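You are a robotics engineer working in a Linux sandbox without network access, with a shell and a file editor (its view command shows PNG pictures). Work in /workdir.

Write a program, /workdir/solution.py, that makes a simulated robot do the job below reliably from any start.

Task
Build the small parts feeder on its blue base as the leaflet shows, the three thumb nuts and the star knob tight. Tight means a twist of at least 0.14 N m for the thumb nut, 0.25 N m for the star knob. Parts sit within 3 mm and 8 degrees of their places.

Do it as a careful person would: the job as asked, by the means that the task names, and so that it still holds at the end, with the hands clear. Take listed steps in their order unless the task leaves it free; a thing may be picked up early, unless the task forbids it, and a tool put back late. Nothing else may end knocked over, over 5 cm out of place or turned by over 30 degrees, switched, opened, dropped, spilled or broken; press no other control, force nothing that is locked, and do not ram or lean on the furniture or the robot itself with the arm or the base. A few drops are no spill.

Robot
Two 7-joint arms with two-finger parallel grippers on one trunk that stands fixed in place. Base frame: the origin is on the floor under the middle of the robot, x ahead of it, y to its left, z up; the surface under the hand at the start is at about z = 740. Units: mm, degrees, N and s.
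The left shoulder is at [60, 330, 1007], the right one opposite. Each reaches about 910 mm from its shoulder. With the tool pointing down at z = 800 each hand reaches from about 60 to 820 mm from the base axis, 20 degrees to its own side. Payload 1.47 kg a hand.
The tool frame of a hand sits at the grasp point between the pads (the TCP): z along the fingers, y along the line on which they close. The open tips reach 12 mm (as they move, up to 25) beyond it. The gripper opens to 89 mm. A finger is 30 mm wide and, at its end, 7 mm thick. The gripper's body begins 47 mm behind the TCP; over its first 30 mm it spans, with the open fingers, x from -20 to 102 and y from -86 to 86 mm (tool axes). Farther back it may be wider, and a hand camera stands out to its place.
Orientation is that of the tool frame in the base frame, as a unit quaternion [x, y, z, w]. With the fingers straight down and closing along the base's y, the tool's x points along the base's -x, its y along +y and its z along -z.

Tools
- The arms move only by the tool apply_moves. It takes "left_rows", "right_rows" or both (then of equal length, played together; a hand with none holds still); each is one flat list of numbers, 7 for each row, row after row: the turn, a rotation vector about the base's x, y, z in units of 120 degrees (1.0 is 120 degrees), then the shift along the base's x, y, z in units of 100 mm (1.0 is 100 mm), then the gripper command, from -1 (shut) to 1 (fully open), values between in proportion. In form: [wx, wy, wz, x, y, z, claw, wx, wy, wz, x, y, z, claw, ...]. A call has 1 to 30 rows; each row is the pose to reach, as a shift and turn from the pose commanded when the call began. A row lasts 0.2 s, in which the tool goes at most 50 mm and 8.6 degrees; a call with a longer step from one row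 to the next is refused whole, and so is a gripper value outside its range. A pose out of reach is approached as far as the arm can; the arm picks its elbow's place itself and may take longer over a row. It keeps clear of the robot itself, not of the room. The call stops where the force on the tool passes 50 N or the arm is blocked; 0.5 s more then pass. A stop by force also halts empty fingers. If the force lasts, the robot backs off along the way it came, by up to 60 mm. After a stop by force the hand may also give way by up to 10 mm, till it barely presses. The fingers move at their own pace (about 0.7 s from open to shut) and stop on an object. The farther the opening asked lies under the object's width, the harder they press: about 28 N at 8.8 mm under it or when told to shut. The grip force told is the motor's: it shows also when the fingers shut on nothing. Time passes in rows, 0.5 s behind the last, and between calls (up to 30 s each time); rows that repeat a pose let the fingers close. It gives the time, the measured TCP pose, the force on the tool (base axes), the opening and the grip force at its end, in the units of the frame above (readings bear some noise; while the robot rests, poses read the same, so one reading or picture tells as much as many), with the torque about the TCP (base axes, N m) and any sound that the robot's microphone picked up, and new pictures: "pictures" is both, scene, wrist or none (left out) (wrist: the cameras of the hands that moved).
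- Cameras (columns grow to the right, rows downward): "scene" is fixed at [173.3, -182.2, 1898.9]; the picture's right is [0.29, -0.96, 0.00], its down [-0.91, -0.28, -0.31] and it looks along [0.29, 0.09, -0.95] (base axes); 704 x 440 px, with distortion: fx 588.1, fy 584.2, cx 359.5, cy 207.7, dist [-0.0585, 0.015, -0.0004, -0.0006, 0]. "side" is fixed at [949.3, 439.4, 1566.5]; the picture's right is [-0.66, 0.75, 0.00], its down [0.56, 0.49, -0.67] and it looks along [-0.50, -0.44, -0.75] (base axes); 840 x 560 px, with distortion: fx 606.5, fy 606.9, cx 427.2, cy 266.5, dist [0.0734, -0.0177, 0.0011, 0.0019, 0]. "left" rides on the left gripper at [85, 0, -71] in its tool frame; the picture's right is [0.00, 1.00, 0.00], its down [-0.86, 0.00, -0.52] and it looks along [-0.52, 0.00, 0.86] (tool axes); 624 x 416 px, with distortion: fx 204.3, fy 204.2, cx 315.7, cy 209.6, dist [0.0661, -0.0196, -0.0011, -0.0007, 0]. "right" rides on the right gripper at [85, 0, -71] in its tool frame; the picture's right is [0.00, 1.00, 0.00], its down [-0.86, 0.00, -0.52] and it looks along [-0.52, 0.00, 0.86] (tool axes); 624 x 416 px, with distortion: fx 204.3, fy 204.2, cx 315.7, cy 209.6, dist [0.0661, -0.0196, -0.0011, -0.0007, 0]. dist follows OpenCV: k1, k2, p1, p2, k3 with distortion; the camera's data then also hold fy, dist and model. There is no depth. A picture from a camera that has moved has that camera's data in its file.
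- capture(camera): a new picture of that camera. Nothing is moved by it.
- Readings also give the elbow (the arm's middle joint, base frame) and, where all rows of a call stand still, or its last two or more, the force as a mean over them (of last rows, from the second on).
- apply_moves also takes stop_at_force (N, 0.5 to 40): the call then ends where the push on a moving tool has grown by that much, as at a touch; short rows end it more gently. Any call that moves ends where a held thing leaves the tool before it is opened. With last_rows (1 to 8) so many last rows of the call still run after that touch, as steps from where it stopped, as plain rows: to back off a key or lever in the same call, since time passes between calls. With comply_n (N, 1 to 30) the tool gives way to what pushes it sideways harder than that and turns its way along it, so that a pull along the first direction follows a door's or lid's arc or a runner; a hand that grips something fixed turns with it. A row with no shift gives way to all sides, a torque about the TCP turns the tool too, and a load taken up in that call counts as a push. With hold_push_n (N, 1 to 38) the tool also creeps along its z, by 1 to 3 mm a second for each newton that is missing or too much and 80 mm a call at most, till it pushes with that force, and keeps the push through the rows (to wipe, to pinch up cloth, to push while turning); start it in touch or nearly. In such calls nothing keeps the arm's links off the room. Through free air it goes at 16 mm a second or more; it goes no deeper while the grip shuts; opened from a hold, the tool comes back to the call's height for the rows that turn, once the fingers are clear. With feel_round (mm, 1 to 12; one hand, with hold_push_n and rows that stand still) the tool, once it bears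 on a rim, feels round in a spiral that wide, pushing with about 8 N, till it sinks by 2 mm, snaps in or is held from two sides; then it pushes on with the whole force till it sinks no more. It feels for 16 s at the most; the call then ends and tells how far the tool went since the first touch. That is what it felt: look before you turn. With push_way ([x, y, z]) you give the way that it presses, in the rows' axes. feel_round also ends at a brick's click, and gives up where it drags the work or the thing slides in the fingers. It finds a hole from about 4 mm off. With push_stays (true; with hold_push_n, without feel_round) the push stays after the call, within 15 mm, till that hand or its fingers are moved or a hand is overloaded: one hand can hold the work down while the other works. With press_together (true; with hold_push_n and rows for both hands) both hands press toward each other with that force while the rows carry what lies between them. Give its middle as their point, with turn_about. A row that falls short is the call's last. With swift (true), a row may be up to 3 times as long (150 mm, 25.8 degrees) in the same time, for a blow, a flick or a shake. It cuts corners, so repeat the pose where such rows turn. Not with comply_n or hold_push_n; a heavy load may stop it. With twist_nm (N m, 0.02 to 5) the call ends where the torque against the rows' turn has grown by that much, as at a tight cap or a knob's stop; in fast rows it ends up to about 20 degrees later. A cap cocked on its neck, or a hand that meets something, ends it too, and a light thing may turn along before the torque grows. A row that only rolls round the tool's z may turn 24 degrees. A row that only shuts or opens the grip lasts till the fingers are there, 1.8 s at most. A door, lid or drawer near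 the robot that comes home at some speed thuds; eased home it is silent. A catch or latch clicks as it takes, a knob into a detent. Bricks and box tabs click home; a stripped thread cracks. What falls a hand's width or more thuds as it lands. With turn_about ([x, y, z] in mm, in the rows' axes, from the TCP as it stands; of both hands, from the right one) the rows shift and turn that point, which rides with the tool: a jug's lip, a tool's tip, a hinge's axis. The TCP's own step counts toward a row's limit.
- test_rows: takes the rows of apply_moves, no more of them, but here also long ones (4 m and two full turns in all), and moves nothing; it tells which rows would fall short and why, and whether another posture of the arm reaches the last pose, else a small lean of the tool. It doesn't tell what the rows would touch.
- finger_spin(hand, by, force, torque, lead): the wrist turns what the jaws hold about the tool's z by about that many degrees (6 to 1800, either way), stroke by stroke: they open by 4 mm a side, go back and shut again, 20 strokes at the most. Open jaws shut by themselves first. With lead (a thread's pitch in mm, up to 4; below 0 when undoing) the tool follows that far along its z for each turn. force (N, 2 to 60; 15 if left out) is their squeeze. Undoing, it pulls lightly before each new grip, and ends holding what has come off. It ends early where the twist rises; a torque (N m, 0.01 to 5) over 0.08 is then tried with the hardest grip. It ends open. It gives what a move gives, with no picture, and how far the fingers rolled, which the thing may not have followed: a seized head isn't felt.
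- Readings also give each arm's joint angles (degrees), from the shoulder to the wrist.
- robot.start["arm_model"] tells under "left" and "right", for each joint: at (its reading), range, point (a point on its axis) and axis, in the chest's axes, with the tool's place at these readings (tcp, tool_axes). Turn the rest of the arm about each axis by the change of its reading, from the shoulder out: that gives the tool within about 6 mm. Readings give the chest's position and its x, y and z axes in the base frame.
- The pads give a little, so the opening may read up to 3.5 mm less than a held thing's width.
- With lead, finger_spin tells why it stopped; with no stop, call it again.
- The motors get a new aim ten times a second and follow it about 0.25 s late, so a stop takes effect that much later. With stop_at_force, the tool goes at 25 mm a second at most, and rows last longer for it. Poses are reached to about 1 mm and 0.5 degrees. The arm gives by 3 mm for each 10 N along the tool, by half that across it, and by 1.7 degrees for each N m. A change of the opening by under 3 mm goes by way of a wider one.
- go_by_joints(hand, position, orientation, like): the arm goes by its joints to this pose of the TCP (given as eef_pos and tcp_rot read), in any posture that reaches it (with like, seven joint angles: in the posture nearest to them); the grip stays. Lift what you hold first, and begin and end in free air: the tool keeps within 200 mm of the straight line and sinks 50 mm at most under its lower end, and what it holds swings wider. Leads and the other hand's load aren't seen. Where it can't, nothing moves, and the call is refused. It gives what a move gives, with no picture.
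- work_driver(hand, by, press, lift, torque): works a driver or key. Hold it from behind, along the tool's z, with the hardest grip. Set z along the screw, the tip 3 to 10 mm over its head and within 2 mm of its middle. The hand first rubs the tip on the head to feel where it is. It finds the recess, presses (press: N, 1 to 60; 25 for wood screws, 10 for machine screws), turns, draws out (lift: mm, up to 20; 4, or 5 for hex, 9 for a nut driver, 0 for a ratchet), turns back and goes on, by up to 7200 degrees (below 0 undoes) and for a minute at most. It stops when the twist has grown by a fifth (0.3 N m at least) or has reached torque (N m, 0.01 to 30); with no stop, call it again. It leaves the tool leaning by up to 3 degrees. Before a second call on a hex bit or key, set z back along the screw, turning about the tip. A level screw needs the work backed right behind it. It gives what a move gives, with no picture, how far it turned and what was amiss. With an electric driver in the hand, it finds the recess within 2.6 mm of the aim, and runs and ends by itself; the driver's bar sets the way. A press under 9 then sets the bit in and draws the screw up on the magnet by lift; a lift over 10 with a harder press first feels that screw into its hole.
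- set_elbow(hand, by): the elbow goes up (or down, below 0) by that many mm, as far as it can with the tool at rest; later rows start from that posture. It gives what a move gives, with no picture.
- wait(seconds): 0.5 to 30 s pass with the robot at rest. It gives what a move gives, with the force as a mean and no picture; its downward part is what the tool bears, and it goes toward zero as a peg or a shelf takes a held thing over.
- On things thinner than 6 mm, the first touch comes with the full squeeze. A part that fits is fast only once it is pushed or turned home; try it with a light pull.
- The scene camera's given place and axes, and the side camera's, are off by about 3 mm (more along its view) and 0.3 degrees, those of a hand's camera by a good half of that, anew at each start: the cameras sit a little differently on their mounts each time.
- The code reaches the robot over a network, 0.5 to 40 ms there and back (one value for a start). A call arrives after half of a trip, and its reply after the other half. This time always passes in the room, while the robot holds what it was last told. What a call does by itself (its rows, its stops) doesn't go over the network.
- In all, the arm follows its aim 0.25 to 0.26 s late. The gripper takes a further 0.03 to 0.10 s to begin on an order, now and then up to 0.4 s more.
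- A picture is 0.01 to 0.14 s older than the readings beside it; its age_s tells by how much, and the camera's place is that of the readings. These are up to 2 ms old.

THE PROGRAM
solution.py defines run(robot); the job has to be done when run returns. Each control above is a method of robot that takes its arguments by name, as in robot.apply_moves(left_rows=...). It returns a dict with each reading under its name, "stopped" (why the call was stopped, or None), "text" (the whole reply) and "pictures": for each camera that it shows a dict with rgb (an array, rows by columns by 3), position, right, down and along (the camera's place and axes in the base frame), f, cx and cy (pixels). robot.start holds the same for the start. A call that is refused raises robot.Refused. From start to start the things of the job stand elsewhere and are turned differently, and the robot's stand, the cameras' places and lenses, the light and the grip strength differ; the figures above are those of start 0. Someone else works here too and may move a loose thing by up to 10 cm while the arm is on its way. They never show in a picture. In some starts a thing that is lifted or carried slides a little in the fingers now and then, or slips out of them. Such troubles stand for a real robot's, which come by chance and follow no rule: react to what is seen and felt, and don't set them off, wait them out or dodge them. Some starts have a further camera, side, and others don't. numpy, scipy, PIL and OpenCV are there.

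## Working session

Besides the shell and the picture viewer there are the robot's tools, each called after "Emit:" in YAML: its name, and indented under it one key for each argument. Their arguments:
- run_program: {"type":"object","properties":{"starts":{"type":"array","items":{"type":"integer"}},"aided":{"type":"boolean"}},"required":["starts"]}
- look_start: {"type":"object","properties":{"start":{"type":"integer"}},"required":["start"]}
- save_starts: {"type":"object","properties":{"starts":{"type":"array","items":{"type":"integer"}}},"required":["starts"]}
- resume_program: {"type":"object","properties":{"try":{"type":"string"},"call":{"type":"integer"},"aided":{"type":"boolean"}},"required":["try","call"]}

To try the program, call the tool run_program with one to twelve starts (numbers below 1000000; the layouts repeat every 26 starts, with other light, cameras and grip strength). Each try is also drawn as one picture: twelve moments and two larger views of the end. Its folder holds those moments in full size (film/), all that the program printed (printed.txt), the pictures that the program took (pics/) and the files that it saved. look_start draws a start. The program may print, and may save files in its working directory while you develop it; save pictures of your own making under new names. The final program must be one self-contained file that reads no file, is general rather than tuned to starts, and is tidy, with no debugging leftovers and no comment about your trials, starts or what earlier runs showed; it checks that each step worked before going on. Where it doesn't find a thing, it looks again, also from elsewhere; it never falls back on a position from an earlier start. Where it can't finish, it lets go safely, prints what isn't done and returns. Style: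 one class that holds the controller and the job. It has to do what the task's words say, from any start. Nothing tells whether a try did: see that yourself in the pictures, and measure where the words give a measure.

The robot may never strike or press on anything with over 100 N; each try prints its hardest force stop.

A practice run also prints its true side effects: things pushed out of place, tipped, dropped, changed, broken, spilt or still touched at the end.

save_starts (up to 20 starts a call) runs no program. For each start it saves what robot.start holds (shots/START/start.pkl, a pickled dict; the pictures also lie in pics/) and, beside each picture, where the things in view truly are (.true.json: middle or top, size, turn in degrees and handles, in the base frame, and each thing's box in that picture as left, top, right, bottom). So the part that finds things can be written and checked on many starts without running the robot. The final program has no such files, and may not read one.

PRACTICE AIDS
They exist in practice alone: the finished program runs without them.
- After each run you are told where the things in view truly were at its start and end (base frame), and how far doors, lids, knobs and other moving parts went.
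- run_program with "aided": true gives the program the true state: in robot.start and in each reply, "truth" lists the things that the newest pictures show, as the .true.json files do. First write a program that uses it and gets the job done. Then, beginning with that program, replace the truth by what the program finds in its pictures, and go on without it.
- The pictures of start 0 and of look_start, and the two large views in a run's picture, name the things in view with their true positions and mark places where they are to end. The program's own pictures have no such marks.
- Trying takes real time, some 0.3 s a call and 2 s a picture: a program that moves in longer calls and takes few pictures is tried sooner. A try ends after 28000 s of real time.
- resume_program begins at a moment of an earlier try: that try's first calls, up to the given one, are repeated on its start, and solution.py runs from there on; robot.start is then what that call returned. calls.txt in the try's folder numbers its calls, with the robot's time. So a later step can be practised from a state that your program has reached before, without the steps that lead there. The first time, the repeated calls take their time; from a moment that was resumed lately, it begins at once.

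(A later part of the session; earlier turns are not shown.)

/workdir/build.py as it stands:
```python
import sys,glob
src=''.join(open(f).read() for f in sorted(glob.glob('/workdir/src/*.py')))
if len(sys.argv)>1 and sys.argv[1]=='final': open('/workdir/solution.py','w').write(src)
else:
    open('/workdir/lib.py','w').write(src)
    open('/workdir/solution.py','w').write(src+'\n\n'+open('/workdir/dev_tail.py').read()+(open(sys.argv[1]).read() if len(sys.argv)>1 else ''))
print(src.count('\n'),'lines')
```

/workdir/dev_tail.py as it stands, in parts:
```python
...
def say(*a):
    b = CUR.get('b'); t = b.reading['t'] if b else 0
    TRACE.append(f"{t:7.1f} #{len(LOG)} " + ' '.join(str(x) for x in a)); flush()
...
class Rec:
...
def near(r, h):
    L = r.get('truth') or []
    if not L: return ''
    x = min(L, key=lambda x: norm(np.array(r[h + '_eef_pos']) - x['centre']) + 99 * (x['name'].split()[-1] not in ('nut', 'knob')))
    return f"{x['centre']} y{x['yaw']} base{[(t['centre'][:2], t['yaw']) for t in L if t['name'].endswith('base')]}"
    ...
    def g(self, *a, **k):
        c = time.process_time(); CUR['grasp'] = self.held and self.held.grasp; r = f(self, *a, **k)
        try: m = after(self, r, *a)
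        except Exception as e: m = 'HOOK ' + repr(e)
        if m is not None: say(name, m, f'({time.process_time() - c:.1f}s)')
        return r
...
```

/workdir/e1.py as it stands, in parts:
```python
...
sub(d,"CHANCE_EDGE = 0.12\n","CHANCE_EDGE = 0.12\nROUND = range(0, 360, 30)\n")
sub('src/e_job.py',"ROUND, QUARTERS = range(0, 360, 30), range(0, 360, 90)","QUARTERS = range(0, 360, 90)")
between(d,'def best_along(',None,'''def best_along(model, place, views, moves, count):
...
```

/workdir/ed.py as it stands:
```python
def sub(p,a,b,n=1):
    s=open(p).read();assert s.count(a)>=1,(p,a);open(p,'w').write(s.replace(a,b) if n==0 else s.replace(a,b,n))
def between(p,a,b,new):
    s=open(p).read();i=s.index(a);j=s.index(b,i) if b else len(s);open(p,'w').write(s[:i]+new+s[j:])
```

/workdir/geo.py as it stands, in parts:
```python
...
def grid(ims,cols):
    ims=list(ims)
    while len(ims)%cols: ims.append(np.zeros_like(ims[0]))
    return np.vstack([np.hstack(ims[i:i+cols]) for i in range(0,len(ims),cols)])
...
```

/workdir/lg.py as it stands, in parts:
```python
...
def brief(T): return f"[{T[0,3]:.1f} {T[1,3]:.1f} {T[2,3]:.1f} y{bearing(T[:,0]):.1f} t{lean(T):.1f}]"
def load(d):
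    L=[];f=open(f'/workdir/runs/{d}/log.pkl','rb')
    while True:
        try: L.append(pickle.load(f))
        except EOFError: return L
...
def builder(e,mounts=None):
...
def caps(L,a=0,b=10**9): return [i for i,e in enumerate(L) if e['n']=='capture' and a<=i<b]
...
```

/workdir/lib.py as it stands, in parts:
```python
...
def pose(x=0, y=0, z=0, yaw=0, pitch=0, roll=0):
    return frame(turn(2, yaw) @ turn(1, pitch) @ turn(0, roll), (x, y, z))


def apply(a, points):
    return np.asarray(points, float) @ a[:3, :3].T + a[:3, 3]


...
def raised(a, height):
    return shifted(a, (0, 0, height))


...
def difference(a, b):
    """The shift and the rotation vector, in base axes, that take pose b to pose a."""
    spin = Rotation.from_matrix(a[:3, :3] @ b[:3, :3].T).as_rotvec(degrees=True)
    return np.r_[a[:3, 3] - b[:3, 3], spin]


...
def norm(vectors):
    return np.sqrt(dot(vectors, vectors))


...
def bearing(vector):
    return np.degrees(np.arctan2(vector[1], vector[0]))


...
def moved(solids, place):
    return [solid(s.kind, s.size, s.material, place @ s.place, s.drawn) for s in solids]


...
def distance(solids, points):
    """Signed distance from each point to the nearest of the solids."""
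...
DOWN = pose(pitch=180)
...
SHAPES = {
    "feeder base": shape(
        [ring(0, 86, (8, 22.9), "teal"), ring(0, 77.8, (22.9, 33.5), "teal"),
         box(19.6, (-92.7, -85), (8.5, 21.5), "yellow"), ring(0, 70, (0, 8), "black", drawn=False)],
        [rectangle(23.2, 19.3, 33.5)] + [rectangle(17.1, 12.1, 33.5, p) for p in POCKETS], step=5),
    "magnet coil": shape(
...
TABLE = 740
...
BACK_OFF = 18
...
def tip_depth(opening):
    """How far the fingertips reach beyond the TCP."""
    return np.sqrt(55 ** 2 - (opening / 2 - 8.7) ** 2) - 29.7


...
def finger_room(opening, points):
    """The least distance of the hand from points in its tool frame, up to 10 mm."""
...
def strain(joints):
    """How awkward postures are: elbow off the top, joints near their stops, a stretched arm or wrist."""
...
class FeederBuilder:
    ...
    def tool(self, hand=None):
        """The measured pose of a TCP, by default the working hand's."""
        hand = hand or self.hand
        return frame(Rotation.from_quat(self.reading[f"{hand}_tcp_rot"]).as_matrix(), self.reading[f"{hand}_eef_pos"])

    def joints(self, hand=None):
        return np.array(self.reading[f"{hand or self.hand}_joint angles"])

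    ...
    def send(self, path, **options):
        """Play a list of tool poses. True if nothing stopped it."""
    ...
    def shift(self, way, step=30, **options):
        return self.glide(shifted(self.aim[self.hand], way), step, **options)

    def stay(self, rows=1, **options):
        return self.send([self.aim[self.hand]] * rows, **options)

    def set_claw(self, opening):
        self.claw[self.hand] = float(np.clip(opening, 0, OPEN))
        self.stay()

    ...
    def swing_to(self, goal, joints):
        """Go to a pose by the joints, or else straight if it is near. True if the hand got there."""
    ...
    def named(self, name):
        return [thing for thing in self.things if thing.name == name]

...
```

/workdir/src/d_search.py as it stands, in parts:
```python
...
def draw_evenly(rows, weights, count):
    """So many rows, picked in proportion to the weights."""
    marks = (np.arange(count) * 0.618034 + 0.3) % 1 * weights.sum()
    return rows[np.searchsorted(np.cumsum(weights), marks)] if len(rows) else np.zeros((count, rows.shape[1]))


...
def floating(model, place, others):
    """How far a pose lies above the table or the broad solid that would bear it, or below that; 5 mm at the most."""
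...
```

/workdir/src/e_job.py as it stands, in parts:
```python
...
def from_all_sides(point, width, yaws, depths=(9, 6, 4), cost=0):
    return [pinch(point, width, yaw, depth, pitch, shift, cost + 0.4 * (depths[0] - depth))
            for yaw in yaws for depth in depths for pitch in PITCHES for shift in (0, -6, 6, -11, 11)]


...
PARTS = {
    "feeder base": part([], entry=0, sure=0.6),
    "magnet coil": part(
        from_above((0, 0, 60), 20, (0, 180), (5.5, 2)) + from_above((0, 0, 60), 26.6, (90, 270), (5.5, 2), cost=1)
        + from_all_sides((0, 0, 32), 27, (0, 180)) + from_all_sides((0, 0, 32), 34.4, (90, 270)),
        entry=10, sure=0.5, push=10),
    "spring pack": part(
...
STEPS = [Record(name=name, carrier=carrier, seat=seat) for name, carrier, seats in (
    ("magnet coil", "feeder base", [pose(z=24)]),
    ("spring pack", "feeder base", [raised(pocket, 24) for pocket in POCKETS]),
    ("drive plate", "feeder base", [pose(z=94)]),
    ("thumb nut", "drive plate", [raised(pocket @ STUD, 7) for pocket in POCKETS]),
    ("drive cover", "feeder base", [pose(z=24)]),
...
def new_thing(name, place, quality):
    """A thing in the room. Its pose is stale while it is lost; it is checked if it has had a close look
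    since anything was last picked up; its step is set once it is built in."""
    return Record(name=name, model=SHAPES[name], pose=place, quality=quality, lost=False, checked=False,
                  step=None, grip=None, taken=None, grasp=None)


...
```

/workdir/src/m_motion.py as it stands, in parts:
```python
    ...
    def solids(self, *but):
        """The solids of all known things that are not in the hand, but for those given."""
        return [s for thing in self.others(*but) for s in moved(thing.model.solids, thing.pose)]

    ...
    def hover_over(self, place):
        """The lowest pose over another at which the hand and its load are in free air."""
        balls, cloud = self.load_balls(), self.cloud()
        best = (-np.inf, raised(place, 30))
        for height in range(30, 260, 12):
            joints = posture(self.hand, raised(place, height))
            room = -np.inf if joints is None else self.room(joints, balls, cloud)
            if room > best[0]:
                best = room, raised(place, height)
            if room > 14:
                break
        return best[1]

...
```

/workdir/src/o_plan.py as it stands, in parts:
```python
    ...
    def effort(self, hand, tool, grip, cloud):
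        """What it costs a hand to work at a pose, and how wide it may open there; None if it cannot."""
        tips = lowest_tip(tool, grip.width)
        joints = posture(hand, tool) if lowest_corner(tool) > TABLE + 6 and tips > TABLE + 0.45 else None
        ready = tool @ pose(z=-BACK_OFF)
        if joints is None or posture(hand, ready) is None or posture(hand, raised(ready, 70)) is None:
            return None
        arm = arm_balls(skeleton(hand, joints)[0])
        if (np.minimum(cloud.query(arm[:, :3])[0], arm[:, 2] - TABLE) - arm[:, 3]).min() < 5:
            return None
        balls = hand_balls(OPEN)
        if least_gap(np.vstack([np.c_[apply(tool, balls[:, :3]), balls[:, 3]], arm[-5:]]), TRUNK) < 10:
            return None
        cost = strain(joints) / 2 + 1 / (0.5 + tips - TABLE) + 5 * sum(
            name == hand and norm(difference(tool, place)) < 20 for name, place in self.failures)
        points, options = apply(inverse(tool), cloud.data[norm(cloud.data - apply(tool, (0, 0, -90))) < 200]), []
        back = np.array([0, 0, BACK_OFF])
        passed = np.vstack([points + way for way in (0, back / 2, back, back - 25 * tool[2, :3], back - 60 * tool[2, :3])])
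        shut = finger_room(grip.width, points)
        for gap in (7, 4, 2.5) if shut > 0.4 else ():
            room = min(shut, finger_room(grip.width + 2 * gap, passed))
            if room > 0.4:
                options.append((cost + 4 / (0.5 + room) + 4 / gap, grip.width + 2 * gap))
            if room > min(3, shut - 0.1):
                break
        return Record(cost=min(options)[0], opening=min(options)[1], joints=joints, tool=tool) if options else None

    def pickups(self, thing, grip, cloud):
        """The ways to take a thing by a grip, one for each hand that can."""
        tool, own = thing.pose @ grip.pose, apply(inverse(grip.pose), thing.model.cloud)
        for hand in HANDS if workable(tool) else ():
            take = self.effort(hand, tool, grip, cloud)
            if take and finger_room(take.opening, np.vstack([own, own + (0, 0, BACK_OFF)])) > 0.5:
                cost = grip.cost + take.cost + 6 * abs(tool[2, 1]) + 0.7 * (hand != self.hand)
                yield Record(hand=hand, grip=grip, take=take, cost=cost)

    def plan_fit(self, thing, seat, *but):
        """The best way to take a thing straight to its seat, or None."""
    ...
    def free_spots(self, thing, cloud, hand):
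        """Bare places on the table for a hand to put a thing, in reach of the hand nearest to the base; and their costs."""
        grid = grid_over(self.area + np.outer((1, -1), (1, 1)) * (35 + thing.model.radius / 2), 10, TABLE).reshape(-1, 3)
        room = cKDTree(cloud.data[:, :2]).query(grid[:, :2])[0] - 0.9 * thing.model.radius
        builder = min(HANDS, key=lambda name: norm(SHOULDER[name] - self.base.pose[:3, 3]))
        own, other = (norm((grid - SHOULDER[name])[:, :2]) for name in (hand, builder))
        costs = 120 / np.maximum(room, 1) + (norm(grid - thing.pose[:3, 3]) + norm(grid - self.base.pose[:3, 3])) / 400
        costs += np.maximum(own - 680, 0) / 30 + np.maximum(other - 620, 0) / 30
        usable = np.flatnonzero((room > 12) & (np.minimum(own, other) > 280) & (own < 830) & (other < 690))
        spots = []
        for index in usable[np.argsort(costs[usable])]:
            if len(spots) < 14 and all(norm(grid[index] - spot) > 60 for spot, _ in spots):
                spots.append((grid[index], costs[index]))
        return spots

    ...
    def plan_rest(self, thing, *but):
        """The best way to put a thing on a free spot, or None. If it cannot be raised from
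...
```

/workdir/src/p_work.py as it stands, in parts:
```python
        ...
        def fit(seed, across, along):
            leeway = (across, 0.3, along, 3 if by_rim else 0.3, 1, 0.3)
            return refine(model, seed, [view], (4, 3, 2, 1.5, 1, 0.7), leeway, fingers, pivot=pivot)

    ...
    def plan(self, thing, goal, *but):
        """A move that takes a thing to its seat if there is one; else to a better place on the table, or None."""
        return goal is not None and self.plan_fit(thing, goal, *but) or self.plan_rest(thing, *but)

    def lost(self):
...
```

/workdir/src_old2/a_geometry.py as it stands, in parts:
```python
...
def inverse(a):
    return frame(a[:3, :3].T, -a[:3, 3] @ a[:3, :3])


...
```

```bash
cd /workdir && grep -E "spot thumb|audit|LOST" runs/015_start17/trace.txt | cut -c1-420; head -30 runs/015_start17/trace.txt | cut -c1-200 | tail -14; cat resume.py; cat lg.py
```

```text
   98.4 #72 spot thumb nut q1.75[290.5 -134.8 748.0 y-139.4 t0.0]; q1.19[222.9 116.3 754.8 y179.2 t180.0]; q1.01[371.5 -91.7 749.5 y0.2 t90.0]; q0.89[302.9 -296.0 749.5 y-80.6 t90.0]; q0.15[525.8 -290.6 743.8 y-45.9 t43.0]; q-0.21[218.5 0.4 754.9 y160.3 t43.0]; q-0.32[812.7 520.8 773.6 y69.4 t90.0]; q-0.72[809.0 442.4 762.9 y108.1 t43.0]; q-0.72[808.6 419.5 771.8 y-30.2 t90.0]; q-0.72[799.9 266.4 771.9 y-22.9 t90.0];
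  856.4 #483 inspect thumb nut right 3v q0.31LOST[371.2 -96.2 748.5 y179.5 t78.4] truth d[-70.5 -55.3 -98. ] y89.0 t0 (8.7s)
  856.4 #483 audit thumb nut (0.0s)
  856.4 #483 spot thumb nut q1.56[448.5 -39.7 842.5 y-170.9 t0.0]; q-0.26[520.5 -9.2 828.3 y156.0 t90.0]; q-0.63[502.3 -78.6 795.2 y-176.6 t180.0] (2.1s)
   98.4 #72 spot clamp washer q1.10[293.1 -255.0 756.0 y-1.7 t0.0] (0.6s)
  140.3 #81 inspect thumb nut right 3v q0.86[371.2 -96.2 748.5 y179.5 t78.4] truth d[87.5 37.7 -5. ] y85.0 t0 (4.4s)
  140.3 #81 plan thumb nut REST None (5.2s)
  140.3 #81 plan magnet coil FIT right c2.3 w20 take[561.8 86.3 819.8 y-29.1 t179.9] o34 leave[468.2 -91.3 843.8 y-92.0 t179.9] o34 goal[468.3 -91.3 764.0 y88.0 t0.1] (0.1s)
  154.1 #87 inspect magnet coil right 2v q1.44[562.2 86.5 740.0 y151.0 t0.1] truth d[ 0.1  0.5 -0.1] y-29.0 t0 (2.8s)
  154.1 #87 plan magnet coil FIT right c2.3 w20 take[562.0 86.4 819.8 y-29.0 t179.9] o34 leave[468.2 -91.3 843.8 y-92.0 t179.9] o34 goal[468.3 -91.3 764.0 y88.0 t0.1] (0.1s)
  166.2 #97 pick magnet coil True o19.9 g27.7 F[-0.8, -0.3, -4.7] held d[-0.3  0.1 -0.8] t0/0 (0.4s)
  169.3 #100 sight [-0.  -0.1 -0.  -0.  -0.1 -0. ] o19.9 held d[0.3 0.8 0.3] t0/0 (0.3s)
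  172.6 #104 sight [ 0.2  0.1 -0.  -0.1  0.7  0. ] o19.9 held d[ 0.2  0.6 -0.2] t1/0 (0.4s)
  173.8 #106    apply_ stop_at_force=3 [468.5, -91.1, 844.3] F [-0.6, 0.1, -3.1] o 19.9  stopped  8 :  changed by as much  held d[0.4 0.2 0.1] t0/0
  176.1 #107    apply_ hold_push_n=10 [469.0, -90.9, 844.3] F [-4.5, -3.1, 6.2] o 19.9    held d[-0.1  0.4  0.1] t0/0
  178.1 #108 insert True at[ 0.6 -0.7  0.3 -0.4  0.2 -0.3] held d[-0.1  0.3  0.1] t0/0 (1.2s)
  189.2 #117 seated magnet coil True q0.80 off[ 0.2 -0.1  0.7 -0.1  0.1  0.4] truth d[-0.3  0.4 -0.1] y-92.0 t0 ==== (0.0s)
  189.2 #117 plan thumb nut REST None (7.7s)
# python3 resume.py RUN INDEX [extra.py]: dev solution.py that restores the state logged at that capture (resume at call INDEX+1)
import subprocess,sys,base64,zlib,pickle
subprocess.run(['python3','/workdir/build.py'])
from lg import *
L=load(sys.argv[1]);i=int(sys.argv[2]);st=L[i]['state']
if os.environ.get('MOUNTS'): st['mounts']=pickle.load(open(os.environ['MOUNTS'],'rb'))
blob=base64.b64encode(zlib.compress(pickle.dumps(st))).decode()
open('/workdir/solution.py','a').write(f'''
import base64, zlib
STATE = pickle.loads(zlib.decompress(base64.b64decode("{blob}")))
def restore(robot):
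    rec = Rec(robot); rec.start = dict(STATE['reading'], pictures=STATE['mounts'])
    b = CUR['b'] = FeederBuilder(rec)
    for k, v in STATE.items():
        if k not in ('things', 'held', 'reading'): setattr(b, k, v)
    b.things = [Record(**t, model=SHAPES[t['name']]) for t in STATE['things']]
    for t in b.things: t.step = None if t.step is None else STEPS[t.step]
    b.base = b.things[0]; b.held = None if STATE['held'] is None else b.things[STATE['held']]
    return b
def run(robot):
    b = restore(robot)
    try: main(b)
    except Exception: say(traceback.format_exc()); print(traceback.format_exc()[-600:])
    say('END')
def main(b):
    b.survey = lambda: None; b.build()
'''+(open(sys.argv[3]).read() if len(sys.argv)>3 else ''))
print('resume at call',i+1)
from lib import *
import pickle,sys,os,time
np.set_printoptions(suppress=True,precision=2,linewidth=200)
def brief(T): return f"[{T[0,3]:.1f} {T[1,3]:.1f} {T[2,3]:.1f} y{bearing(T[:,0]):.1f} t{lean(T):.1f}]"
def load(d):
    L=[];f=open(f'/workdir/runs/{d}/log.pkl','rb')
    while True:
        try: L.append(pickle.load(f))
        except EOFError: return L
def rgb(e): return cv2.imdecode(e['pic']['png'],1)
class R:
    Refused=KeyError
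def builder(e,mounts=None):
    st=e['state'];r=R();r.start=dict(st['reading'],pictures={c:0 for c in st['mounts']})
    b=FeederBuilder(r)
    for k,v in st.items():
        if k not in('things','held','reading'): setattr(b,k,v)
    if mounts: b.mounts=mounts
    b.things=[Record(**t,model=SHAPES[t['name']]) for t in st['things']]
    for t in b.things:
        if getattr(t,'step',None) is not None: t.step=STEPS[t.step]
    b.base=b.things[0] if b.things else None;b.held=None if st['held'] is None else b.things[st['held']]
    return b
def view(e,mounts=None,tints=None):
    b=builder(e,mounts);cam=e['k']['camera']
    b.robot.capture=lambda camera:dict(pictures={camera:dict(e['pic'],rgb=rgb(e))})
    v=b.picture(cam);raw=v.rgb
    v=develop(v,(tints or b.tints)[cam]);v.raw=raw;return v
def caps(L,a=0,b=10**9): return [i for i,e in enumerate(L) if e['n']=='capture' and a<=i<b]
def draw(v,items,centre=None,half=70,size=400,blockers=()):
    H,W=v.free.shape
    if centre is None: x0,y0,k=0,0,size/H;out=cv2.resize(v.raw,None,fx=k,fy=k,interpolation=cv2.INTER_CUBIC)
    else:
        c,r,d=project(v,np.array([centre],float));h=half*v.focal/d[0];x0,y0,k=c[0]-h,r[0]-h,size/2/h
        out=cv2.warpAffine(v.raw,np.array([[k,0,-k*(x0-.5)-.5],[0,k,-k*(y0-.5)-.5]]),(size,size),flags=cv2.INTER_CUBIC)
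    for (m,P),col in zip(items,[(255,0,0),(0,255,0),(255,0,255),(0,255,255),(255,255,0)]*9):
        E=seen_edges(m,apply(inverse(P),v.pose[:3,3]),blockers,P)
        c,r,_=project(v,apply(P,E[:,:3]))
        for x,y in zip(c,r): cv2.circle(out,(int(((x-x0+.5)*k-.5)*16),int(((y-y0+.5)*k-.5)*16)),14,col,-1,cv2.LINE_AA,4)
    return out
def sheet(ims,name,cols=3,labels=None):
    ims=[i.copy() for i in ims]
    for i,l in zip(ims,labels or []): cv2.putText(i,str(l),(4,16),0,.55,(255,255,0),1,cv2.LINE_AA)
    h=max(i.shape[0] for i in ims);w=max(i.shape[1] for i in ims)
    ims=[np.pad(i,((0,h-i.shape[0]),(0,w-i.shape[1]),(0,0))) for i in ims]
    while len(ims)%cols: ims.append(ims[0]*0)
    cv2.imwrite(f'/workdir/v/{name}.png',np.vstack([np.hstack(ims[i:i+cols]) for i in range(0,len(ims),cols)])[...,::-1])
```

```bash
cd /workdir && cat src/d_search.py
```

```text
# ---------------------------------------------------------------- finding a model in pictures

SPIRAL = np.arange(160)
DIRECTIONS = (turn(2, 137.508 * SPIRAL) @ turn(1, np.degrees(np.arccos(1 - (SPIRAL + 0.5) / 80))))[:, :, 2]
BENCH = np.array([(170, -680), (980, 680)])
CHANCE_EDGE = 0.12
ROUND = range(0, 360, 30)


def draw_evenly(rows, weights, count):
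    """So many rows, picked in proportion to the weights."""
    marks = (np.arange(count) * 0.618034 + 0.3) % 1 * weights.sum()
    return rows[np.searchsorted(np.cumsum(weights), marks)] if len(rows) else np.zeros((count, rows.shape[1]))


def surface_points(model, count):
    return draw_evenly(model.surface[:, :3], model.surface[:, 6], count)


def homogeneous(vectors, last):
    return np.vstack([vectors.T, np.full(len(vectors), last)]).astype(np.float32)


def sketch(model, eye, count, blockers=(), place=pose()):
    """Samples of what an eye sees of a model: surface points, edge points and edge directions; the
    surface points' materials; and the whole area and length that the samples stand for."""
    edges, surface = seen_edges(model, eye, blockers, place), seen_surface(model, eye, blockers, place)
    length = edges[:, 6] * np.sqrt(1.000001 - dot(edges[:, 3:6], unit(eye - edges[:, :3])) ** 2)
    area = surface[:, 6] * dot(surface[:, 3:6], unit(eye - surface[:, :3]))
    edges, surface = draw_evenly(edges, length, count), draw_evenly(surface, area, count)
    samples = np.array([homogeneous(surface[:, :3], 1), homogeneous(edges[:, :3], 1), homogeneous(edges[:, 3:6], 0)])
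    return samples, surface[:, 7].astype(np.int32), np.array([area.sum(), length.sum()])


def aspects(model):
    """The model's sketches from all directions, and their mean area and length."""
    if not model.aspects:
        sketches = [sketch(model, model.centre + way * (300 + model.radius), 64) for way in DIRECTIONS]
        samples, materials, sizes = map(np.array, zip(*sketches))
        model.aspects = samples, materials, sizes, sizes.mean(0)
    return model.aspects


def in_picture(view, poses, samples):
    """Homogeneous picture coordinates of groups of samples, for each pose."""
    return np.moveaxis((view.lens @ inverse(view.pose)[:3] @ poses).astype(np.float32)[:, None] @ samples, 0, 2)


def edge_match(view, points, directions, blur):
    """For each pose, how strongly the picture shows the sampled edges within blur pixels."""
    columns, rows = points[:2] / np.maximum(points[2], 1)
    x, y = directions[0] - columns * directions[2], directions[1] - rows * directions[2]
    field = edge_field(view, columns, rows, blur)
    return ((field[..., 0] * (y * y - x * x) - 2 * field[..., 1] * x * y) / (x * x + y * y + 1e-6)).mean(1)


def placed(poses, points):
    """Points of a model at each of many poses."""
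    return points @ poses[:, :3, :3].transpose(0, 2, 1) + poses[:, None, :3, 3]


def hole_match(model, view, poses):
    """For each pose, how much darker than their rims those of the model's holes look that face the camera."""
    total = 0
    for place, radius in model.holes:
        points = placed(poses, np.vstack([place[:3, 3], polygon(1.7 * radius, 0, 8, place)[1:]]))
        light = sample(view.light, *project(view, points)[:2], cv2.INTER_LINEAR) + 15.0
        contrast = np.tanh(3 * np.log(np.sort(light[:, 1:])[:, 1] / light[:, 0])).clip(-0.2) * (light.min(1) > 15)
        facing = dot(poses[:, :3, :3] @ place[:3, 2], unit(view.pose[:3, 3] - points[:, 0]))
        total += contrast * (2 * facing).clip(0, 1) / len(model.holes)
    return total


def evidence(model, view, poses, samples, materials, sizes, blur):
    """How well a view bears out a sketch at each pose, and how much of the model it shows."""
    surface, points, directions = in_picture(view, poses, samples)
    scale = view.focal / max(surface[2].mean(), 60)
    bins = sample(view.bins, *surface[:2] / np.maximum(surface[2], 1))
    area, length = np.transpose(sizes / aspects(model)[3]) * min(scale, 1.2) ** 2
    colour, shown = VOTES.take(materials * VOTES.shape[1] + bins).mean(1), (bins > 0).mean(1)
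    lines = edge_match(view, points, directions, blur * scale) - CHANCE_EDGE * shown
    holes = hole_match(model, view, poses) if blur < 2.5 else 0
    return 2 * lines * length + (colour + holes) * area, shown * area


def rate(model, poses, views, blur, count=64):
    """The evidence for each of many poses; edges may be about blur mm off."""
    samples, materials, sizes, _ = aspects(model)
    total, centres = np.zeros(len(poses)), poses[:, :3, :3] @ model.centre + poses[:, :3, 3]
    for view in views:
        columns, rows, depth = project(view, centres)
        margin, (height, width) = model.radius * view.focal / depth / 2, view.free.shape
        inside = np.flatnonzero((np.minimum(columns, rows) > -margin) & (np.maximum(columns - width, rows - height) < margin) & (depth > 40))
        for first in range(0, len(inside), 600):
            chosen = inside[first:first + 600]
            way = (view.pose[:3, 3] - centres[chosen])[:, None] @ poses[chosen, :3, :3]
            side = (way[:, 0] @ DIRECTIONS.T).argmax(1)
            total[chosen] += evidence(model, view, poses[chosen], samples[side, ..., :count], materials[side, :count], sizes[side], blur)[0]
    return total


def judge(model, place, views, blockers=(), blur=0.3):
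    """The evidence for one pose with all that hides it taken into account, and how much of it shows."""
    total = np.zeros(2)
    for view in views:
        seen = sketch(model, apply(inverse(place), view.pose[:3, 3]), 256, blockers, place)
        total += np.ravel(evidence(model, view, place[None], *seen, blur))
    return total


def surrounded(model, place, views):
    """How much the table round a thing has the thing's own colour."""
    around = pose(*apply(place, model.centre)[:2], TABLE)
    grid = polygon(model.radius + 8, 0, 32, around)[None]
    return colour_layer(views, model.mark, grid).clip(0).mean() if model.mark else 0


def nearest_views(views, point, count):
    """The views that show a point largest."""
    views = [view for view in views if sample(view.free, *project(view, point[None])[:2])[0]]
    return sorted(views, key=lambda view: norm(view.pose[:3, 3] - point) / view.focal)[:count]


def spread_over(rotations, anchor, spots):
    """All poses with one of the rotations that put a point of the model at one of the spots."""
    poses = np.tile(np.eye(4, dtype=np.float32), (len(rotations), len(spots), 1, 1))
    poses[..., :3, :3] = rotations[:, None]
    poses[..., :3, 3] = spots - (rotations @ anchor)[:, None]
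    return poses.reshape(-1, 4, 4)


def lowest(model, poses):
    """The height of the model's lowest point at each pose."""
    return (poses[..., 2, :3] @ model.corners.T).min(-1) + poses[..., 2, 3]


def distinct(model, poses, scores, count, apart):
    """The best poses that lie so many mm apart from each other."""
    order = np.argsort(scores)[:-4000:-1]
    probes = model.centre + np.eye(3)[0 if model.period in (360, None) else 2:] * model.radius * 0.6
    marks = placed(poses[order], np.vstack([model.centre, probes]))
    chosen, left = [], np.ones(len(order), bool)
    while left.any() and len(chosen) < count:
        chosen.append(left.argmax())
        left &= norm(marks - marks[chosen[-1]]).max(1) > apart
    return poses[order[chosen]].astype(float)


def climb(model, seeds, views, blurs, freedom, floor=None):
    """Improve poses by rounds of small random changes. Freedom weighs shifts and turns in the base's axes."""
    random = np.random.default_rng(0)
    for blur in blurs:
        size = blur * np.asarray(freedom) * np.repeat([0.8, 70 / model.radius], 3)
        changes = np.array([np.eye(4)] + [twist(vector) for vector in random.normal(size=(47, 6)) * size])
        centres = placed(seeds, model.centre[None])
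        trials = changes @ seeds[:, None]
        trials[..., :3, 3] += centres - (changes[:, :3, :3] @ centres[..., None])[..., 0]
        if floor is not None:
            trials[..., 2, 3] += np.maximum(floor - lowest(model, trials), 0)
        scores = rate(model, trials.reshape(-1, 4, 4), views, blur).reshape(len(seeds), -1)
        seeds = trials[np.arange(len(seeds)), scores.argmax(1)]
    return seeds, scores.max(1)


def colour_layer(views, material, grid):
    """How far the views agree that the points of a grid have a material's colour."""
    votes, weights = 0, 0.3
    for view in views:
        columns, rows, depth = project(view, grid)
        bins = sample(view.bins, columns, rows)
        weight = np.minimum(view.focal / depth, 1) * (bins > 0)
        votes, weights = votes + weight * VOTES[MATERIALS.index(material), bins].clip(-0.3), weights + weight
    return cv2.GaussianBlur(votes / weights, (0, 0), 1.5)


def table_span(views):
    """The near right and the far left corner of the table."""
    grid = grid_over(BENCH, 5, TABLE)
    bare = cv2.morphologyEx((colour_layer(views, "table", grid) > 0.05).astype(np.uint8), cv2.MORPH_OPEN, np.ones((5, 5)))
    xs, ys = grid[0, bare.mean(0) > 0.2, 0], grid[bare.mean(1) > 0.2, 0, 1]
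    return np.array([(xs.min(), ys.min()), (xs.max(), ys.max())])


def attitudes(model, tumbled):
    """Rotations to try for a thing that rests on a level surface, or for one that may lean or lie any way."""
    step = min(900 / model.radius, 22.5)
    if model.period is None:
        return turn(2, middles(-12, 12, step)[0])
    if not tumbled:
        return np.vstack([turn(2, middles(0, 360 if pitch % 180 else model.period or 1, step)[0]) @ turn(1, pitch)
                          for pitch in model.rests])
    if not model.mark:
        return np.array([turn(2, yaw) @ turn(1, pitch) for yaw in ROUND for pitch in (5, 12, 20)])
    leans = [turn(1, a) for a in range(0, 181 if model.period < 360 else 360, 30 if model.period else 45)]
    leans += [turn(0, a) for a in (60, 90, 120, -60, -90, -120) if model.period >= 180]
    return np.array([turn(2, yaw) @ rotation for yaw in middles(0, 360, step)[0] for rotation in leans])


def anchor_of(model):
    """The point of a model that is searched for: the middle of its marking colour, or its centre."""
    if not model.mark:
        return model.centre
    marked = model.surface[model.surface[:, 7] == MATERIALS.index(model.mark)]
    return np.average(marked[:, :3], 0, marked[:, 6])


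def likely_spots(model, views, area, others, count, heights=(0,)):
    """The likeliest places for a model's anchor, if it rests at one of the heights above the table."""
    anchor = anchor_of(model)
    if model.mark:
        levels = np.unique(np.add.outer(heights, range(6, 50, 8)) // 8 * 8 + 6)
        grids = np.array([grid_over(area, 3, TABLE + level) for level in levels])
        layers = [colour_layer(views, model.mark, grid) for grid in grids]
        layers = np.array([layer - cv2.blur(layer, (35, 35)).clip(0) for layer in layers])
        layers[layers > 0.02] *= distance(others, grids[layers > 0.02]) > 1
        best = layers.max(0)
        peaks = (layers == best) & (best == cv2.dilate(best, np.ones((9, 9)))) & (best > 0.02)
        spots = grids[peaks][np.argsort(-layers[peaks])]
    else:
        step = np.clip(model.radius / 9, 4, 14)
        grid = np.vstack([grid_over(area, step, TABLE + anchor[2] + z).reshape(-1, 3) for z in heights])
        fixture = model.period is None
        poses = spread_over(attitudes(model, False)[::2] if fixture else np.eye(3)[None], anchor, grid)
        probes = placed(poses, surface_points(model, int(model.radius / 10)))
        inside = distance(others, probes.reshape(-1, 3)).reshape(len(poses), -1) < (4 if fixture else -1)
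        poses = poses[inside.mean(1) < 0.15]
        seeds = distinct(model, poses, rate(model, poses, views, step * 0.4, 40 if fixture else 16), 40 + 4 * count, 2 * step)
        seeds, scores = climb(model, seeds, views, step * np.array([0.5, 0.3]), (1, 1, 0, 0, 0, fixture))
        poses = distinct(model, seeds, scores, count, model.radius / 3)
        spots = poses[:, :3, :3] @ anchor + poses[:, :3, 3]
    return spots[distance(others, spots) > -1][:count]


def best_along(model, place, views, moves, count):
    """Of a series of turns or slides, those at which the few features that tell them apart match best."""
    edges, surface = model.edges, model.surface
    way = unit(apply(inverse(moves[0]) @ moves[1], edges[:, :3]) - edges[:, :3])
    edges = draw_evenly(edges, edges[:, 6] * (np.abs(dot(way, edges[:, 3:6])) < 0.9) * (norm(edges[:, 7:10]) == 0), 150)
    boxes = [s for s in model.solids if s.kind == "box" and s.drawn]
    surface = surface[(surface[:, 5] > 0.9) & (distance(boxes, surface[:, :3]) < 0.1)]
    samples = np.array([homogeneous(edges[:, :3], 1), homogeneous(edges[:, 3:6], 0)])
    poses, total = place @ np.array(moves), 0
    for view in views:
        scale = view.focal / norm(view.pose[:3, 3] - apply(place, model.centre))
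        match = edge_match(view, *in_picture(view, poses, samples), scale * model.radius ** 0.5 / 8) + hole_match(model, view, poses)
        if len(surface) and model.period:
            bins = sample(view.bins, *project(view, placed(poses, surface[:, :3]))[:2])
            match += 0.3 * VOTES[surface[:, 7].astype(int), bins].mean(1)
        total += min(scale, 1.2) ** 2 * match
    return distinct(model, poses, total, count, 8)


def off_rest(model, place):
    """How far a pose leans from the nearest pitch at which the model can rest."""
    return min((lean(place) - pitch for pitch in model.rests), key=abs)


def polish(model, place, views, blockers, tumbled):
    """Refine a loose thing's pose, and set it at a resting pitch if it is near one."""
    reaches = (12, 8, 6, 4) * (model.period is None) + (3, 2, 1.5, 1, 0.7)
    if tumbled:
        place = refine(model, place, views, reaches, (8, 8, 8, 15, 15, 0.01 if model.period == 0 else 15), blockers)
    if abs(off_rest(model, place)) > min(9, 200 / model.radius):
        return place
    pitch = lean(place) - off_rest(model, place)
    rotation = swing(place[:3, 2], turn(2, bearing(place[:3, 2])) @ turn(1, pitch)[:, 2]) @ place[:3, :3]
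    place = frame(rotation, apply(place, model.centre)) @ pose(*-model.centre)
    leeway = (8, 8, 0.3 if model.period is None else 8, 0.3, 0.3, 0.01 if model.period == 0 and abs(rotation[2, 2]) > 0.99 else 15)
    return refine(model, place, views, reaches, leeway, blockers, pivot=frame(rotation.T, model.centre))


def floating(model, place, others):
    """How far a pose lies above the table or the broad solid that would bear it, or below that; 5 mm at the most."""
    points = apply(place, model.corners)
    low, drops = points[:, 2].min(), np.linspace(-5, 5, 41)
    feet = points[points[:, 2] < low + 1.5] - drops[:, None, None] * (0, 0, 1)
    inside = distance([s for s in others if s.size[1] > 5], feet.reshape(-1, 3)).reshape(len(drops), -1) < 0
    borne = (inside.mean(1) > 0.25) | (low - drops < TABLE) | (drops == 5)
    return 0 if borne[0] and low > TABLE + 9 else drops[borne.argmax()]


def doubt(model, place, others):
    """What speaks against a pose by itself: it floats, is sunk into its ground, or leans where it could rest."""
    leaning = (abs(off_rest(model, place)) > 2) * (0.05 if len(model.rests) == 1 else 0.25)
    upside_down = 0.1 * (lean(place) > 120 and model.period > 0)
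    return max(abs(floating(model, place, others)) - 0.7, 0) * 1.6 / model.radius + leaning + upside_down


def candidates(model, spot, views, others, tumbled):
    """A few refined poses that match well with the model's anchor near a spot."""
    anchor, step, small = anchor_of(model), np.clip(model.radius / 7, 4, 12), model.radius < 60
    window = np.outer((-1, 1), (1, 1)) * step * (1 + (model.radius > 35))
    heights = np.arange(-3, 3) * step if tumbled and not small else (0,)
    poses = spread_over(attitudes(model, tumbled), anchor, spot + np.vstack([grid_over(window, step, z).reshape(-1, 3) for z in heights]))
    poses[:, 2, 3] += (TABLE - lowest(model, poses)).clip(0)
    count = 3 if tumbled else 1 + len(model.rests)
    seeds = distinct(model, poses, rate(model, poses, views, step * 0.5, 24), 5 * count, step * 1.2)
    freedom = (1, 1, small or tumbled, tumbled, tumbled, 1)
    seeds, scores = climb(model, seeds, views, step * np.array([0.5, 0.4, 0.3, 0.2]), freedom, TABLE - 1)
    places = [polish(model, seed, views, others, tumbled) for seed in distinct(model, seeds, scores, count, 3)]
    if model.period is None:
        for way in ((0, 1), (1, 0)):
            slides = [pose(*np.multiply(way, length)) for length in range(-200, 200, 2)]
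            places += [polish(model, best_along(model, place, views, slides, 1)[0], views, others, False) for place in places[-2:]]
    elif model.mark:
        flip = pose(*anchor, roll=180) @ pose(*-anchor)
        places += [polish(model, place @ flip, views, others, tumbled) for place in places[:2] if tumbled or len(model.rests) > 1]
    elif model.period:
        turns = [pose(yaw=angle) for angle in range(model.period)]
        places += [polish(model, turned, views, others, tumbled)
                   for place, count in zip(places, (3, 1)) for turned in best_along(model, place, views, turns, count)]
    return places


def likeliest(model, places, views, others):
    """The pose that the views bear out best, and how well they agree with it."""
    ratings = np.array([judge(model, place, views, others) for place in places])
    doubts = np.array([doubt(model, place, others) for place in places])
    best = np.argmax(ratings[:, 0] - doubts * ratings[:, 1].max())
    total, shown = ratings[best]
    return places[best], total / (shown + 0.3) - doubts[best] - surrounded(model, places[best], views)


def find_at(model, spot, views, others, last=None):
    """The best pose for a model whose anchor is near a spot, and how well the pictures agree with it.
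    Given its last known pose, this is tried too, and even a large part is allowed to lean."""
    views = nearest_views(views, spot, 7 if model.period is not None else 16)
    places = candidates(model, spot, views, others, False)
    if model.mark or last is not None:
        places += candidates(model, spot, views, others, True)
    if last is not None:
        places.append(polish(model, last, views, others, abs(off_rest(model, last)) > 2))
    return likeliest(model, places, views, others)
```

```bash
cd /workdir && export OMP_NUM_THREADS=1 OPENBLAS_NUM_THREADS=1 && python3 - <<'EOF'
from ed import *
sub('src/d_search.py','''def doubt(model, place, others):
    """What speaks against a pose by itself: it floats, is sunk into its ground, or leans where it could rest."""
''','''def overlap(model, place, others):
    """The share of a model that lies inside other solids."""
    rows = draw_evenly(model.surface, model.surface[:, 6], 80)
    return (distance(others, apply(place, rows[:, :3] - rows[:, 3:6])) < 0).mean()


def doubt(model, place, others):
    """What speaks against a pose by itself: it floats, is sunk into its ground or into another thing, or leans where it could rest."""
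''')
sub('src/d_search.py','''    return max(abs(floating(model, place, others)) - 0.7, 0) * 1.6 / model.radius + leaning + upside_down''',
'''    sunk = 4 * max(overlap(model, place, others) - 0.3, 0)
    return max(abs(floating(model, place, others)) - 0.7, 0) * 1.6 / model.radius + leaning + upside_down + sunk''')
sub('src/o_plan.py','''            if take and finger_room(take.opening, np.vstack([own, own + (0, 0, BACK_OFF)])) > 0.5:
''','''            if take and finger_room(take.opening, np.vstack([own, own + (0, 0, BACK_OFF)])) > 0.5 < finger_room(grip.width + 4, own):
''')
sub('src/o_plan.py','''        cost = strain(joints) / 2 + 1 / (0.5 + tips - TABLE) + 5 * sum(
            name == hand and norm(difference(tool, place)) < 20 for name, place in self.failures)
''','''        failed = sum(name == hand and norm(difference(tool, place)) < 20 for name, place in self.failures)
        cost = strain(joints) / 2 + 1 / (0.5 + tips - TABLE) + 5 * failed
''')
sub('src/o_plan.py','''        return Record(cost=min(options)[0], opening=min(options)[1], joints=joints, tool=tool) if options else None''',
'''        return Record(cost=min(options)[0], opening=min(options)[1], joints=joints, tool=tool, failed=failed) if options else None''')
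sub('src/p_work.py','''        return goal is not None and self.plan_fit(thing, goal, *but) or self.plan_rest(thing, *but)
''','''        fit = None if goal is None else self.plan_fit(thing, goal, *but)
        return fit if fit and fit.take.failed < 2 else self.plan_rest(thing, *but) or fit
''')
sub('src/m_motion.py','''            if room > best[0]:
                best = room, raised(place, height)
''','''            if room > min(best[0] + 3, 14):
                best = room, raised(place, height)
''')
sub('src/o_plan.py','''        costs += np.maximum(own - 680, 0) / 30 + np.maximum(other - 620, 0) / 30
''','''        edge = np.abs(grid[:, None, :2] - self.area).min((1, 2))
        costs += np.maximum(own - 680, 0) / 30 + np.maximum(other - 620, 0) / 30 + np.maximum(160 - edge, 0) / 25
''')
EOF
python3 build.py; cat > /tmp/t.py <<'EOF'
from lg import *
things=[]
base=new_thing('feeder base',pose(500,0,740),1);named={'feeder base':base};things=[base]
for st in STEPS:
    t=new_thing(st.name,named[st.carrier].pose@st.seat,1);named[st.name]=t
    print(st.name, overlap(t.model,t.pose,[s for o in things for s in moved(o.model.solids,o.pose)]), 'self',overlap(t.model,t.pose,moved(t.model.solids,t.pose)))
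    things.append(t)
L=load('015_start17');b=builder(L[caps(L,0,82)[-1]])
for t in b.things[1:]: print(t.name,brief(t.pose),overlap(t.model,t.pose,b.solids(t)))
print(overlap(SHAPES['thumb nut'],pose(371.2,-96.2,748.5,yaw=179.5,pitch=-78.4),moved(b.base.model.solids,b.base.pose)))
# grips refused by the closing check
for n,p in PARTS.items():
    m=SHAPES[n];bad=[g for g in p.grips if g.fits and finger_room(g.width+4,apply(inverse(g.pose),m.cloud))<=.5]
    allbad=sum(finger_room(g.width+4,apply(inverse(g.pose),m.cloud))<=.5 for g in p.grips)
    print(n,len(bad),sum(g.fits for g in p.grips),allbad,len(p.grips))
EOF
cp /tmp/t.py t6.py; python3 t6.py; cat sv.py
```

```text
1977 lines
magnet coil 0.2625 self 1.0
spring pack 0.175 self 1.0
spring pack 0.175 self 1.0
spring pack 0.175 self 1.0
drive plate 0.0 self 1.0
thumb nut 0.0 self 1.0
thumb nut 0.0 self 1.0
thumb nut 0.0 self 1.0
drive cover 0.0 self 1.0
feeder bowl 0.0 self 1.0
centre cone 0.0125 self 1.0
clamp washer 0.0 self 1.0
star knob 0.0375 self 1.0
light gate 0.0 self 1.0
air jet 0.0 self 1.0
track wiper 0.0 self 1.0
leaflet [636.0 -99.4 740.3 y-1.3 t0.1] 0.0
drive cover [569.0 282.8 740.1 y7.3 t0.1] 0.0
feeder bowl [568.7 -443.0 740.1 y-0.3 t0.1] 0.0
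drive plate [304.7 330.6 740.3 y110.2 t0.2] 0.0
holders [292.1 -256.0 740.1 y0.3 t0.1] 0.0
magnet coil [561.9 86.3 740.1 y150.9 t0.1] 0.0
spring pack [230.6 -35.9 751.5 y20.0 t90.0] 0.0
spring pack [227.0 -222.4 740.0 y-62.9 t0.1] 0.0
spring pack [271.5 177.9 740.0 y-127.9 t0.0] 0.0
light gate [502.2 -295.7 744.3 y-9.0 t28.8] 0.0
track wiper [339.4 -192.5 753.1 y73.4 t91.9] 0.0
air jet [424.6 -247.6 748.0 y-127.2 t0.0] 0.0
thumb nut [290.5 -134.8 748.0 y-139.4 t0.0] 0.0
thumb nut [222.9 116.3 754.8 y179.2 t180.0] 0.0
thumb nut [371.5 -91.7 749.5 y0.2 t90.0] 0.475
centre cone [453.8 77.8 740.2 y-178.6 t0.4] 0.0
star knob [395.9 153.9 740.0 y-126.2 t0.0] 0.0
clamp washer [293.1 -255.0 756.0 y-1.7 t0.0] 0.0
0.4125
feeder base 0 0 0 0
magnet coil 24 40 1440 1480
spring pack 0 70 436 2230
drive plate 0 120 996 1560
thumb nut 0 24 0 3984
drive cover 88 120 88 120
feeder bowl 320 320 320 320
centre cone 0 120 0 3000
clamp washer 0 120 0 120
star knob 0 6 0 2166
light gate 0 40 126 2200
air jet 0 40 102 2200
track wiper 0 40 154 2200
# replay of the survey on logged pictures: sv.py RUNS
from lg import *
import re
def head(run):
    tr=open(f'runs/{run}/trace.txt').read()
    cal=re.search(r'#(\d+) calibrate (\d+) views',tr);end=int(re.search(r'#(\d+) spot clamp washer',tr)[1])
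    L=[];f=open(f'/workdir/runs/{run}/log.pkl','rb')
    while len(L)<end: L.append(pickle.load(f))
    c=caps(L);k=len([i for i in c if i<int(cal[1])]);n=int(cal[2])
    return [[L[i] for i in part] for part in (c[:k-n],c[k-n:k],c[k:])]
def raw(b,e):
    b.reading=dict(e['state']['reading']);cam=e['k']['camera'];b.robot.capture=lambda camera:dict(pictures={camera:dict(e['pic'],rgb=rgb(e))})
    return b.picture(cam)
def replay(run):
    A,B,C=head(run);b=builder(A[0]);b.things=[];sweeps=[A,C];B=list(B)
    T={}
    for e in A+B+C:
        for t in e['r'].get('truth') or []: T[t['name'],tuple(np.round(np.array(t['centre'])/4))]=t
    b.sweep=lambda places:[raw(b,e) for e in sweeps.pop(0)];b.use=lambda h:setattr(b,'hand',h);b.room=lambda *a:99
    b.travel=lambda p:bool(B) and B[0]['k']['camera']==b.hand
    b.snap=lambda:develop(raw(b,B.pop(0)),b.tints[b.hand])
    b.survey();return b,list(T.values())
if __name__=='__main__':
  for run in sys.argv[1:]:
    c0=time.process_time();b,T=replay(run);out=[]
    for t in b.things:
        c=apply(t.pose,t.model.centre);L=[x for x in T if x['name'].endswith(t.name)]
        if t.name in('holders','leaflet') or not L: out.append(f'{t.name.split()[-1]} q{t.quality:.1f}');continue
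        x=min(L,key=lambda x:norm(c-x['centre']));d=norm(c-x['centre']);p=t.model.period
        dy=(bearing(t.pose[:,0])-x['yaw']-180*(t.name in LUGS)+p/2)%p-p/2 if p and x['tilt']<20 else 0
        bad=d>4.5 or abs(dy)>6 or abs(lean(t.pose)-x['tilt'])>12
        out.append(f"{t.name.split()[-1]} q{t.quality:.1f}"+'?'*int(t.lost)+f" BAD(d{d:.0f} y{dy:.0f} t{lean(t.pose):.0f}/{x['tilt']})"*int(bad))
    print(run,f'{time.process_time()-c0:.0f}s',brief(b.base.pose),', '.join(out),flush=True)
```

```bash
cd /workdir && export OMP_NUM_THREADS=1 OPENBLAS_NUM_THREADS=1 && python3 - <<'EOF'
from ed import *
sub('src/d_search.py','sunk = 4 * max','sunk = 5 * max')
sub('src/o_plan.py','''            if take and finger_room(take.opening, np.vstack([own, own + (0, 0, BACK_OFF)])) > 0.5 < finger_room(grip.width + 4, own):
''','''            if take and min(finger_room(take.opening, np.vstack([own, own + (0, 0, BACK_OFF)])), finger_room(grip.width + 7, own)) > 0.5:
''')
sub('src/e_job.py','''        + from_all_sides((0, 0, 32), 27, (0, 180)) + from_all_sides((0, 0, 32), 34.4, (90, 270)),
''','''        + from_all_sides((0, 0, 11), 35.4, (0, 180)) + from_all_sides((0, 0, 11), 43.4, (90, 270)),
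''')
EOF
python3 build.py; sed -i 's/g.width+4/g.width+7/g' t6.py; python3 t6.py | tail -13; python3 sv.py 015_start17 015_start0 015_start14 & python3 sv.py 015_start22 015_start23 015_start16; wait; grep -n "twist_nm=0.1 .*stopped" runs/015_start22/trace.txt | head -2 | cut -c1-100; python3 - <<'EOF'
from lg import *
L=load('015_start22');print(caps(L,300,400))
EOF
```

```text
1977 lines
feeder base 0 0 0 0
magnet coil 24 40 24 1480
spring pack 0 70 364 2230
drive plate 0 120 996 1560
thumb nut 0 24 0 3984
drive cover 0 120 0 120
feeder bowl 226 320 226 320
centre cone 0 120 0 3000
clamp washer 0 120 0 120
star knob 0 6 0 2166
light gate 0 40 126 2200
air jet 0 40 102 2200
track wiper 0 40 154 2200
015_start17 77s [468.3 -91.3 740.0 y-92.0 t0.1] base q1.5, leaflet q1.2, cover q1.3, bowl q0.9, plate q1.9, holders q1.2, coil q1.3, pack q0.6, pack q0.5, pack q0.5, gate q1.3, wiper q1.1, jet q1.2, nut q1.7, nut q1.2 BAD(d3 y0 t180/0), nut q0.9, cone q1.8, knob q0.9, washer q1.1
015_start22 76s [560.1 -79.6 740.0 y-90.0 t0.1] base q1.4, leaflet q1.2, cover q1.5, bowl q1.2, plate q2.2, holders q1.1, coil q1.3, pack q1.0, pack q0.9, pack q0.9, gate q1.6, wiper q1.2, jet q1.4, nut q1.6, nut q1.4, nut q1.3, cone q1.6, knob q0.8, washer q1.1
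015_start0 59s [532.0 -63.9 740.0 y3.1 t0.1] base q1.5, leaflet q1.1, cover q1.6, bowl q1.2, plate q1.7, holders q1.2, coil q1.6, pack q1.2, pack q1.0, pack q1.0, gate q1.3, wiper q1.3, jet q1.3, nut q1.9, nut q1.7, nut q1.4, cone q1.6, knob q0.9, washer q0.8
015_start23 59s [560.1 20.1 740.0 y-90.1 t0.2] base q1.3, leaflet q1.2, cover q1.5, bowl q1.1, plate q2.3, holders q1.1, coil q1.4, pack q0.9, pack q0.9, pack q0.8, gate q1.1, wiper q1.2, jet q1.5, nut q1.7, nut q1.6, nut q1.5, cone q1.7, knob q0.7, washer q1.1
015_start16 59s [510.0 -129.8 740.0 y-90.2 t0.1] base q1.6, leaflet q1.1, cover q1.3, bowl q1.0, plate q2.0, holders q1.2, coil q1.5, pack q1.0, pack q0.8, pack q0.6, gate q1.2, wiper q1.2, jet q1.3, nut q1.7, nut q1.2, nut q1.1, cone q1.7, knob q0.8, washer q1.2
015_start14 60s [459.9 -30.1 740.0 y-90.0 t0.3] base q1.5, leaflet q1.1, cover q1.4, bowl q1.0, plate q1.9, holders q1.1, coil q1.5, pack q1.1, pack q1.0, pack q0.5, gate q1.4, wiper q1.2, jet q1.2, nut q1.6, nut q1.6, nut q1.4, cone q1.7, knob q0.9, washer q1.0
107:  567.9 #370    apply_ twist_nm=0.1 [614.2, -87.1, 872.7] F [0.3, -0.7, -0.5] o 19.1 T-0.04 g20.
113:  619.1 #382    apply_ twist_nm=0.1 [613.8, -87.0, 871.5] F [0.7, 0.5, 0.6] o 19.1 T-0.05 g20.6 
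[302, 307, 310, 313, 317, 327, 331]
```

```bash
cd /workdir && cat > exp_push.py <<'EOF'
def main(b):
    b.reading.update({k: v for k, v in b.robot.r.start.items() if k != 'pictures'})
    b.held = None; b.aim[b.hand] = b.tool()
    b.claw[b.hand] = 27; b.stay()
    yaw = bearing(b.tool()[:3, 1]) - 90
    j = b.joints()[6]; say('j', j, 'yaw', yaw)
    for opening, F in ((13, 20), (13, 30), (15.5, 30), (13, 38)):
        for lim in (0.26, 0.22, 0.19, 0.16, 0.13, 0.1):
            top = pose(614.0, -87.0, 858.5 + tip_depth(opening), yaw=yaw) @ DOWN @ pose(yaw=-40)
            b.shift((0, 0, top[2, 3] - b.aim[b.hand][2, 3] + 1))
            b.swing_to(top, b.joints())
            b.set_claw(opening)
            b.stay(8, hold_push_n=F, push_way=[0, 0, -1])
            here = b.aim[b.hand]
            ok = b.send([here @ pose(yaw=a) for a in range(4, 52, 4)], hold_push_n=F, push_way=[0, 0, -1], twist_nm=lim)
            say('RESULT', opening, F, lim, 'stopped' if not ok else 'slipped', near(b.reading, b.hand))
            if not ok: break
    b.shift((0, 0, 20))
EOF
python3 resume.py 015_start22 331 exp_push.py; sed -n 368,372p runs/015_start22/calls.txt | cut -c1-200
```

```text
1977 lines
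resume at call 332
368 565.5 s apply_moves
369 567.9 s apply_moves
370 570.2 s apply_moves
371 572.4 s apply_moves
372 580.3 s apply_moves
```

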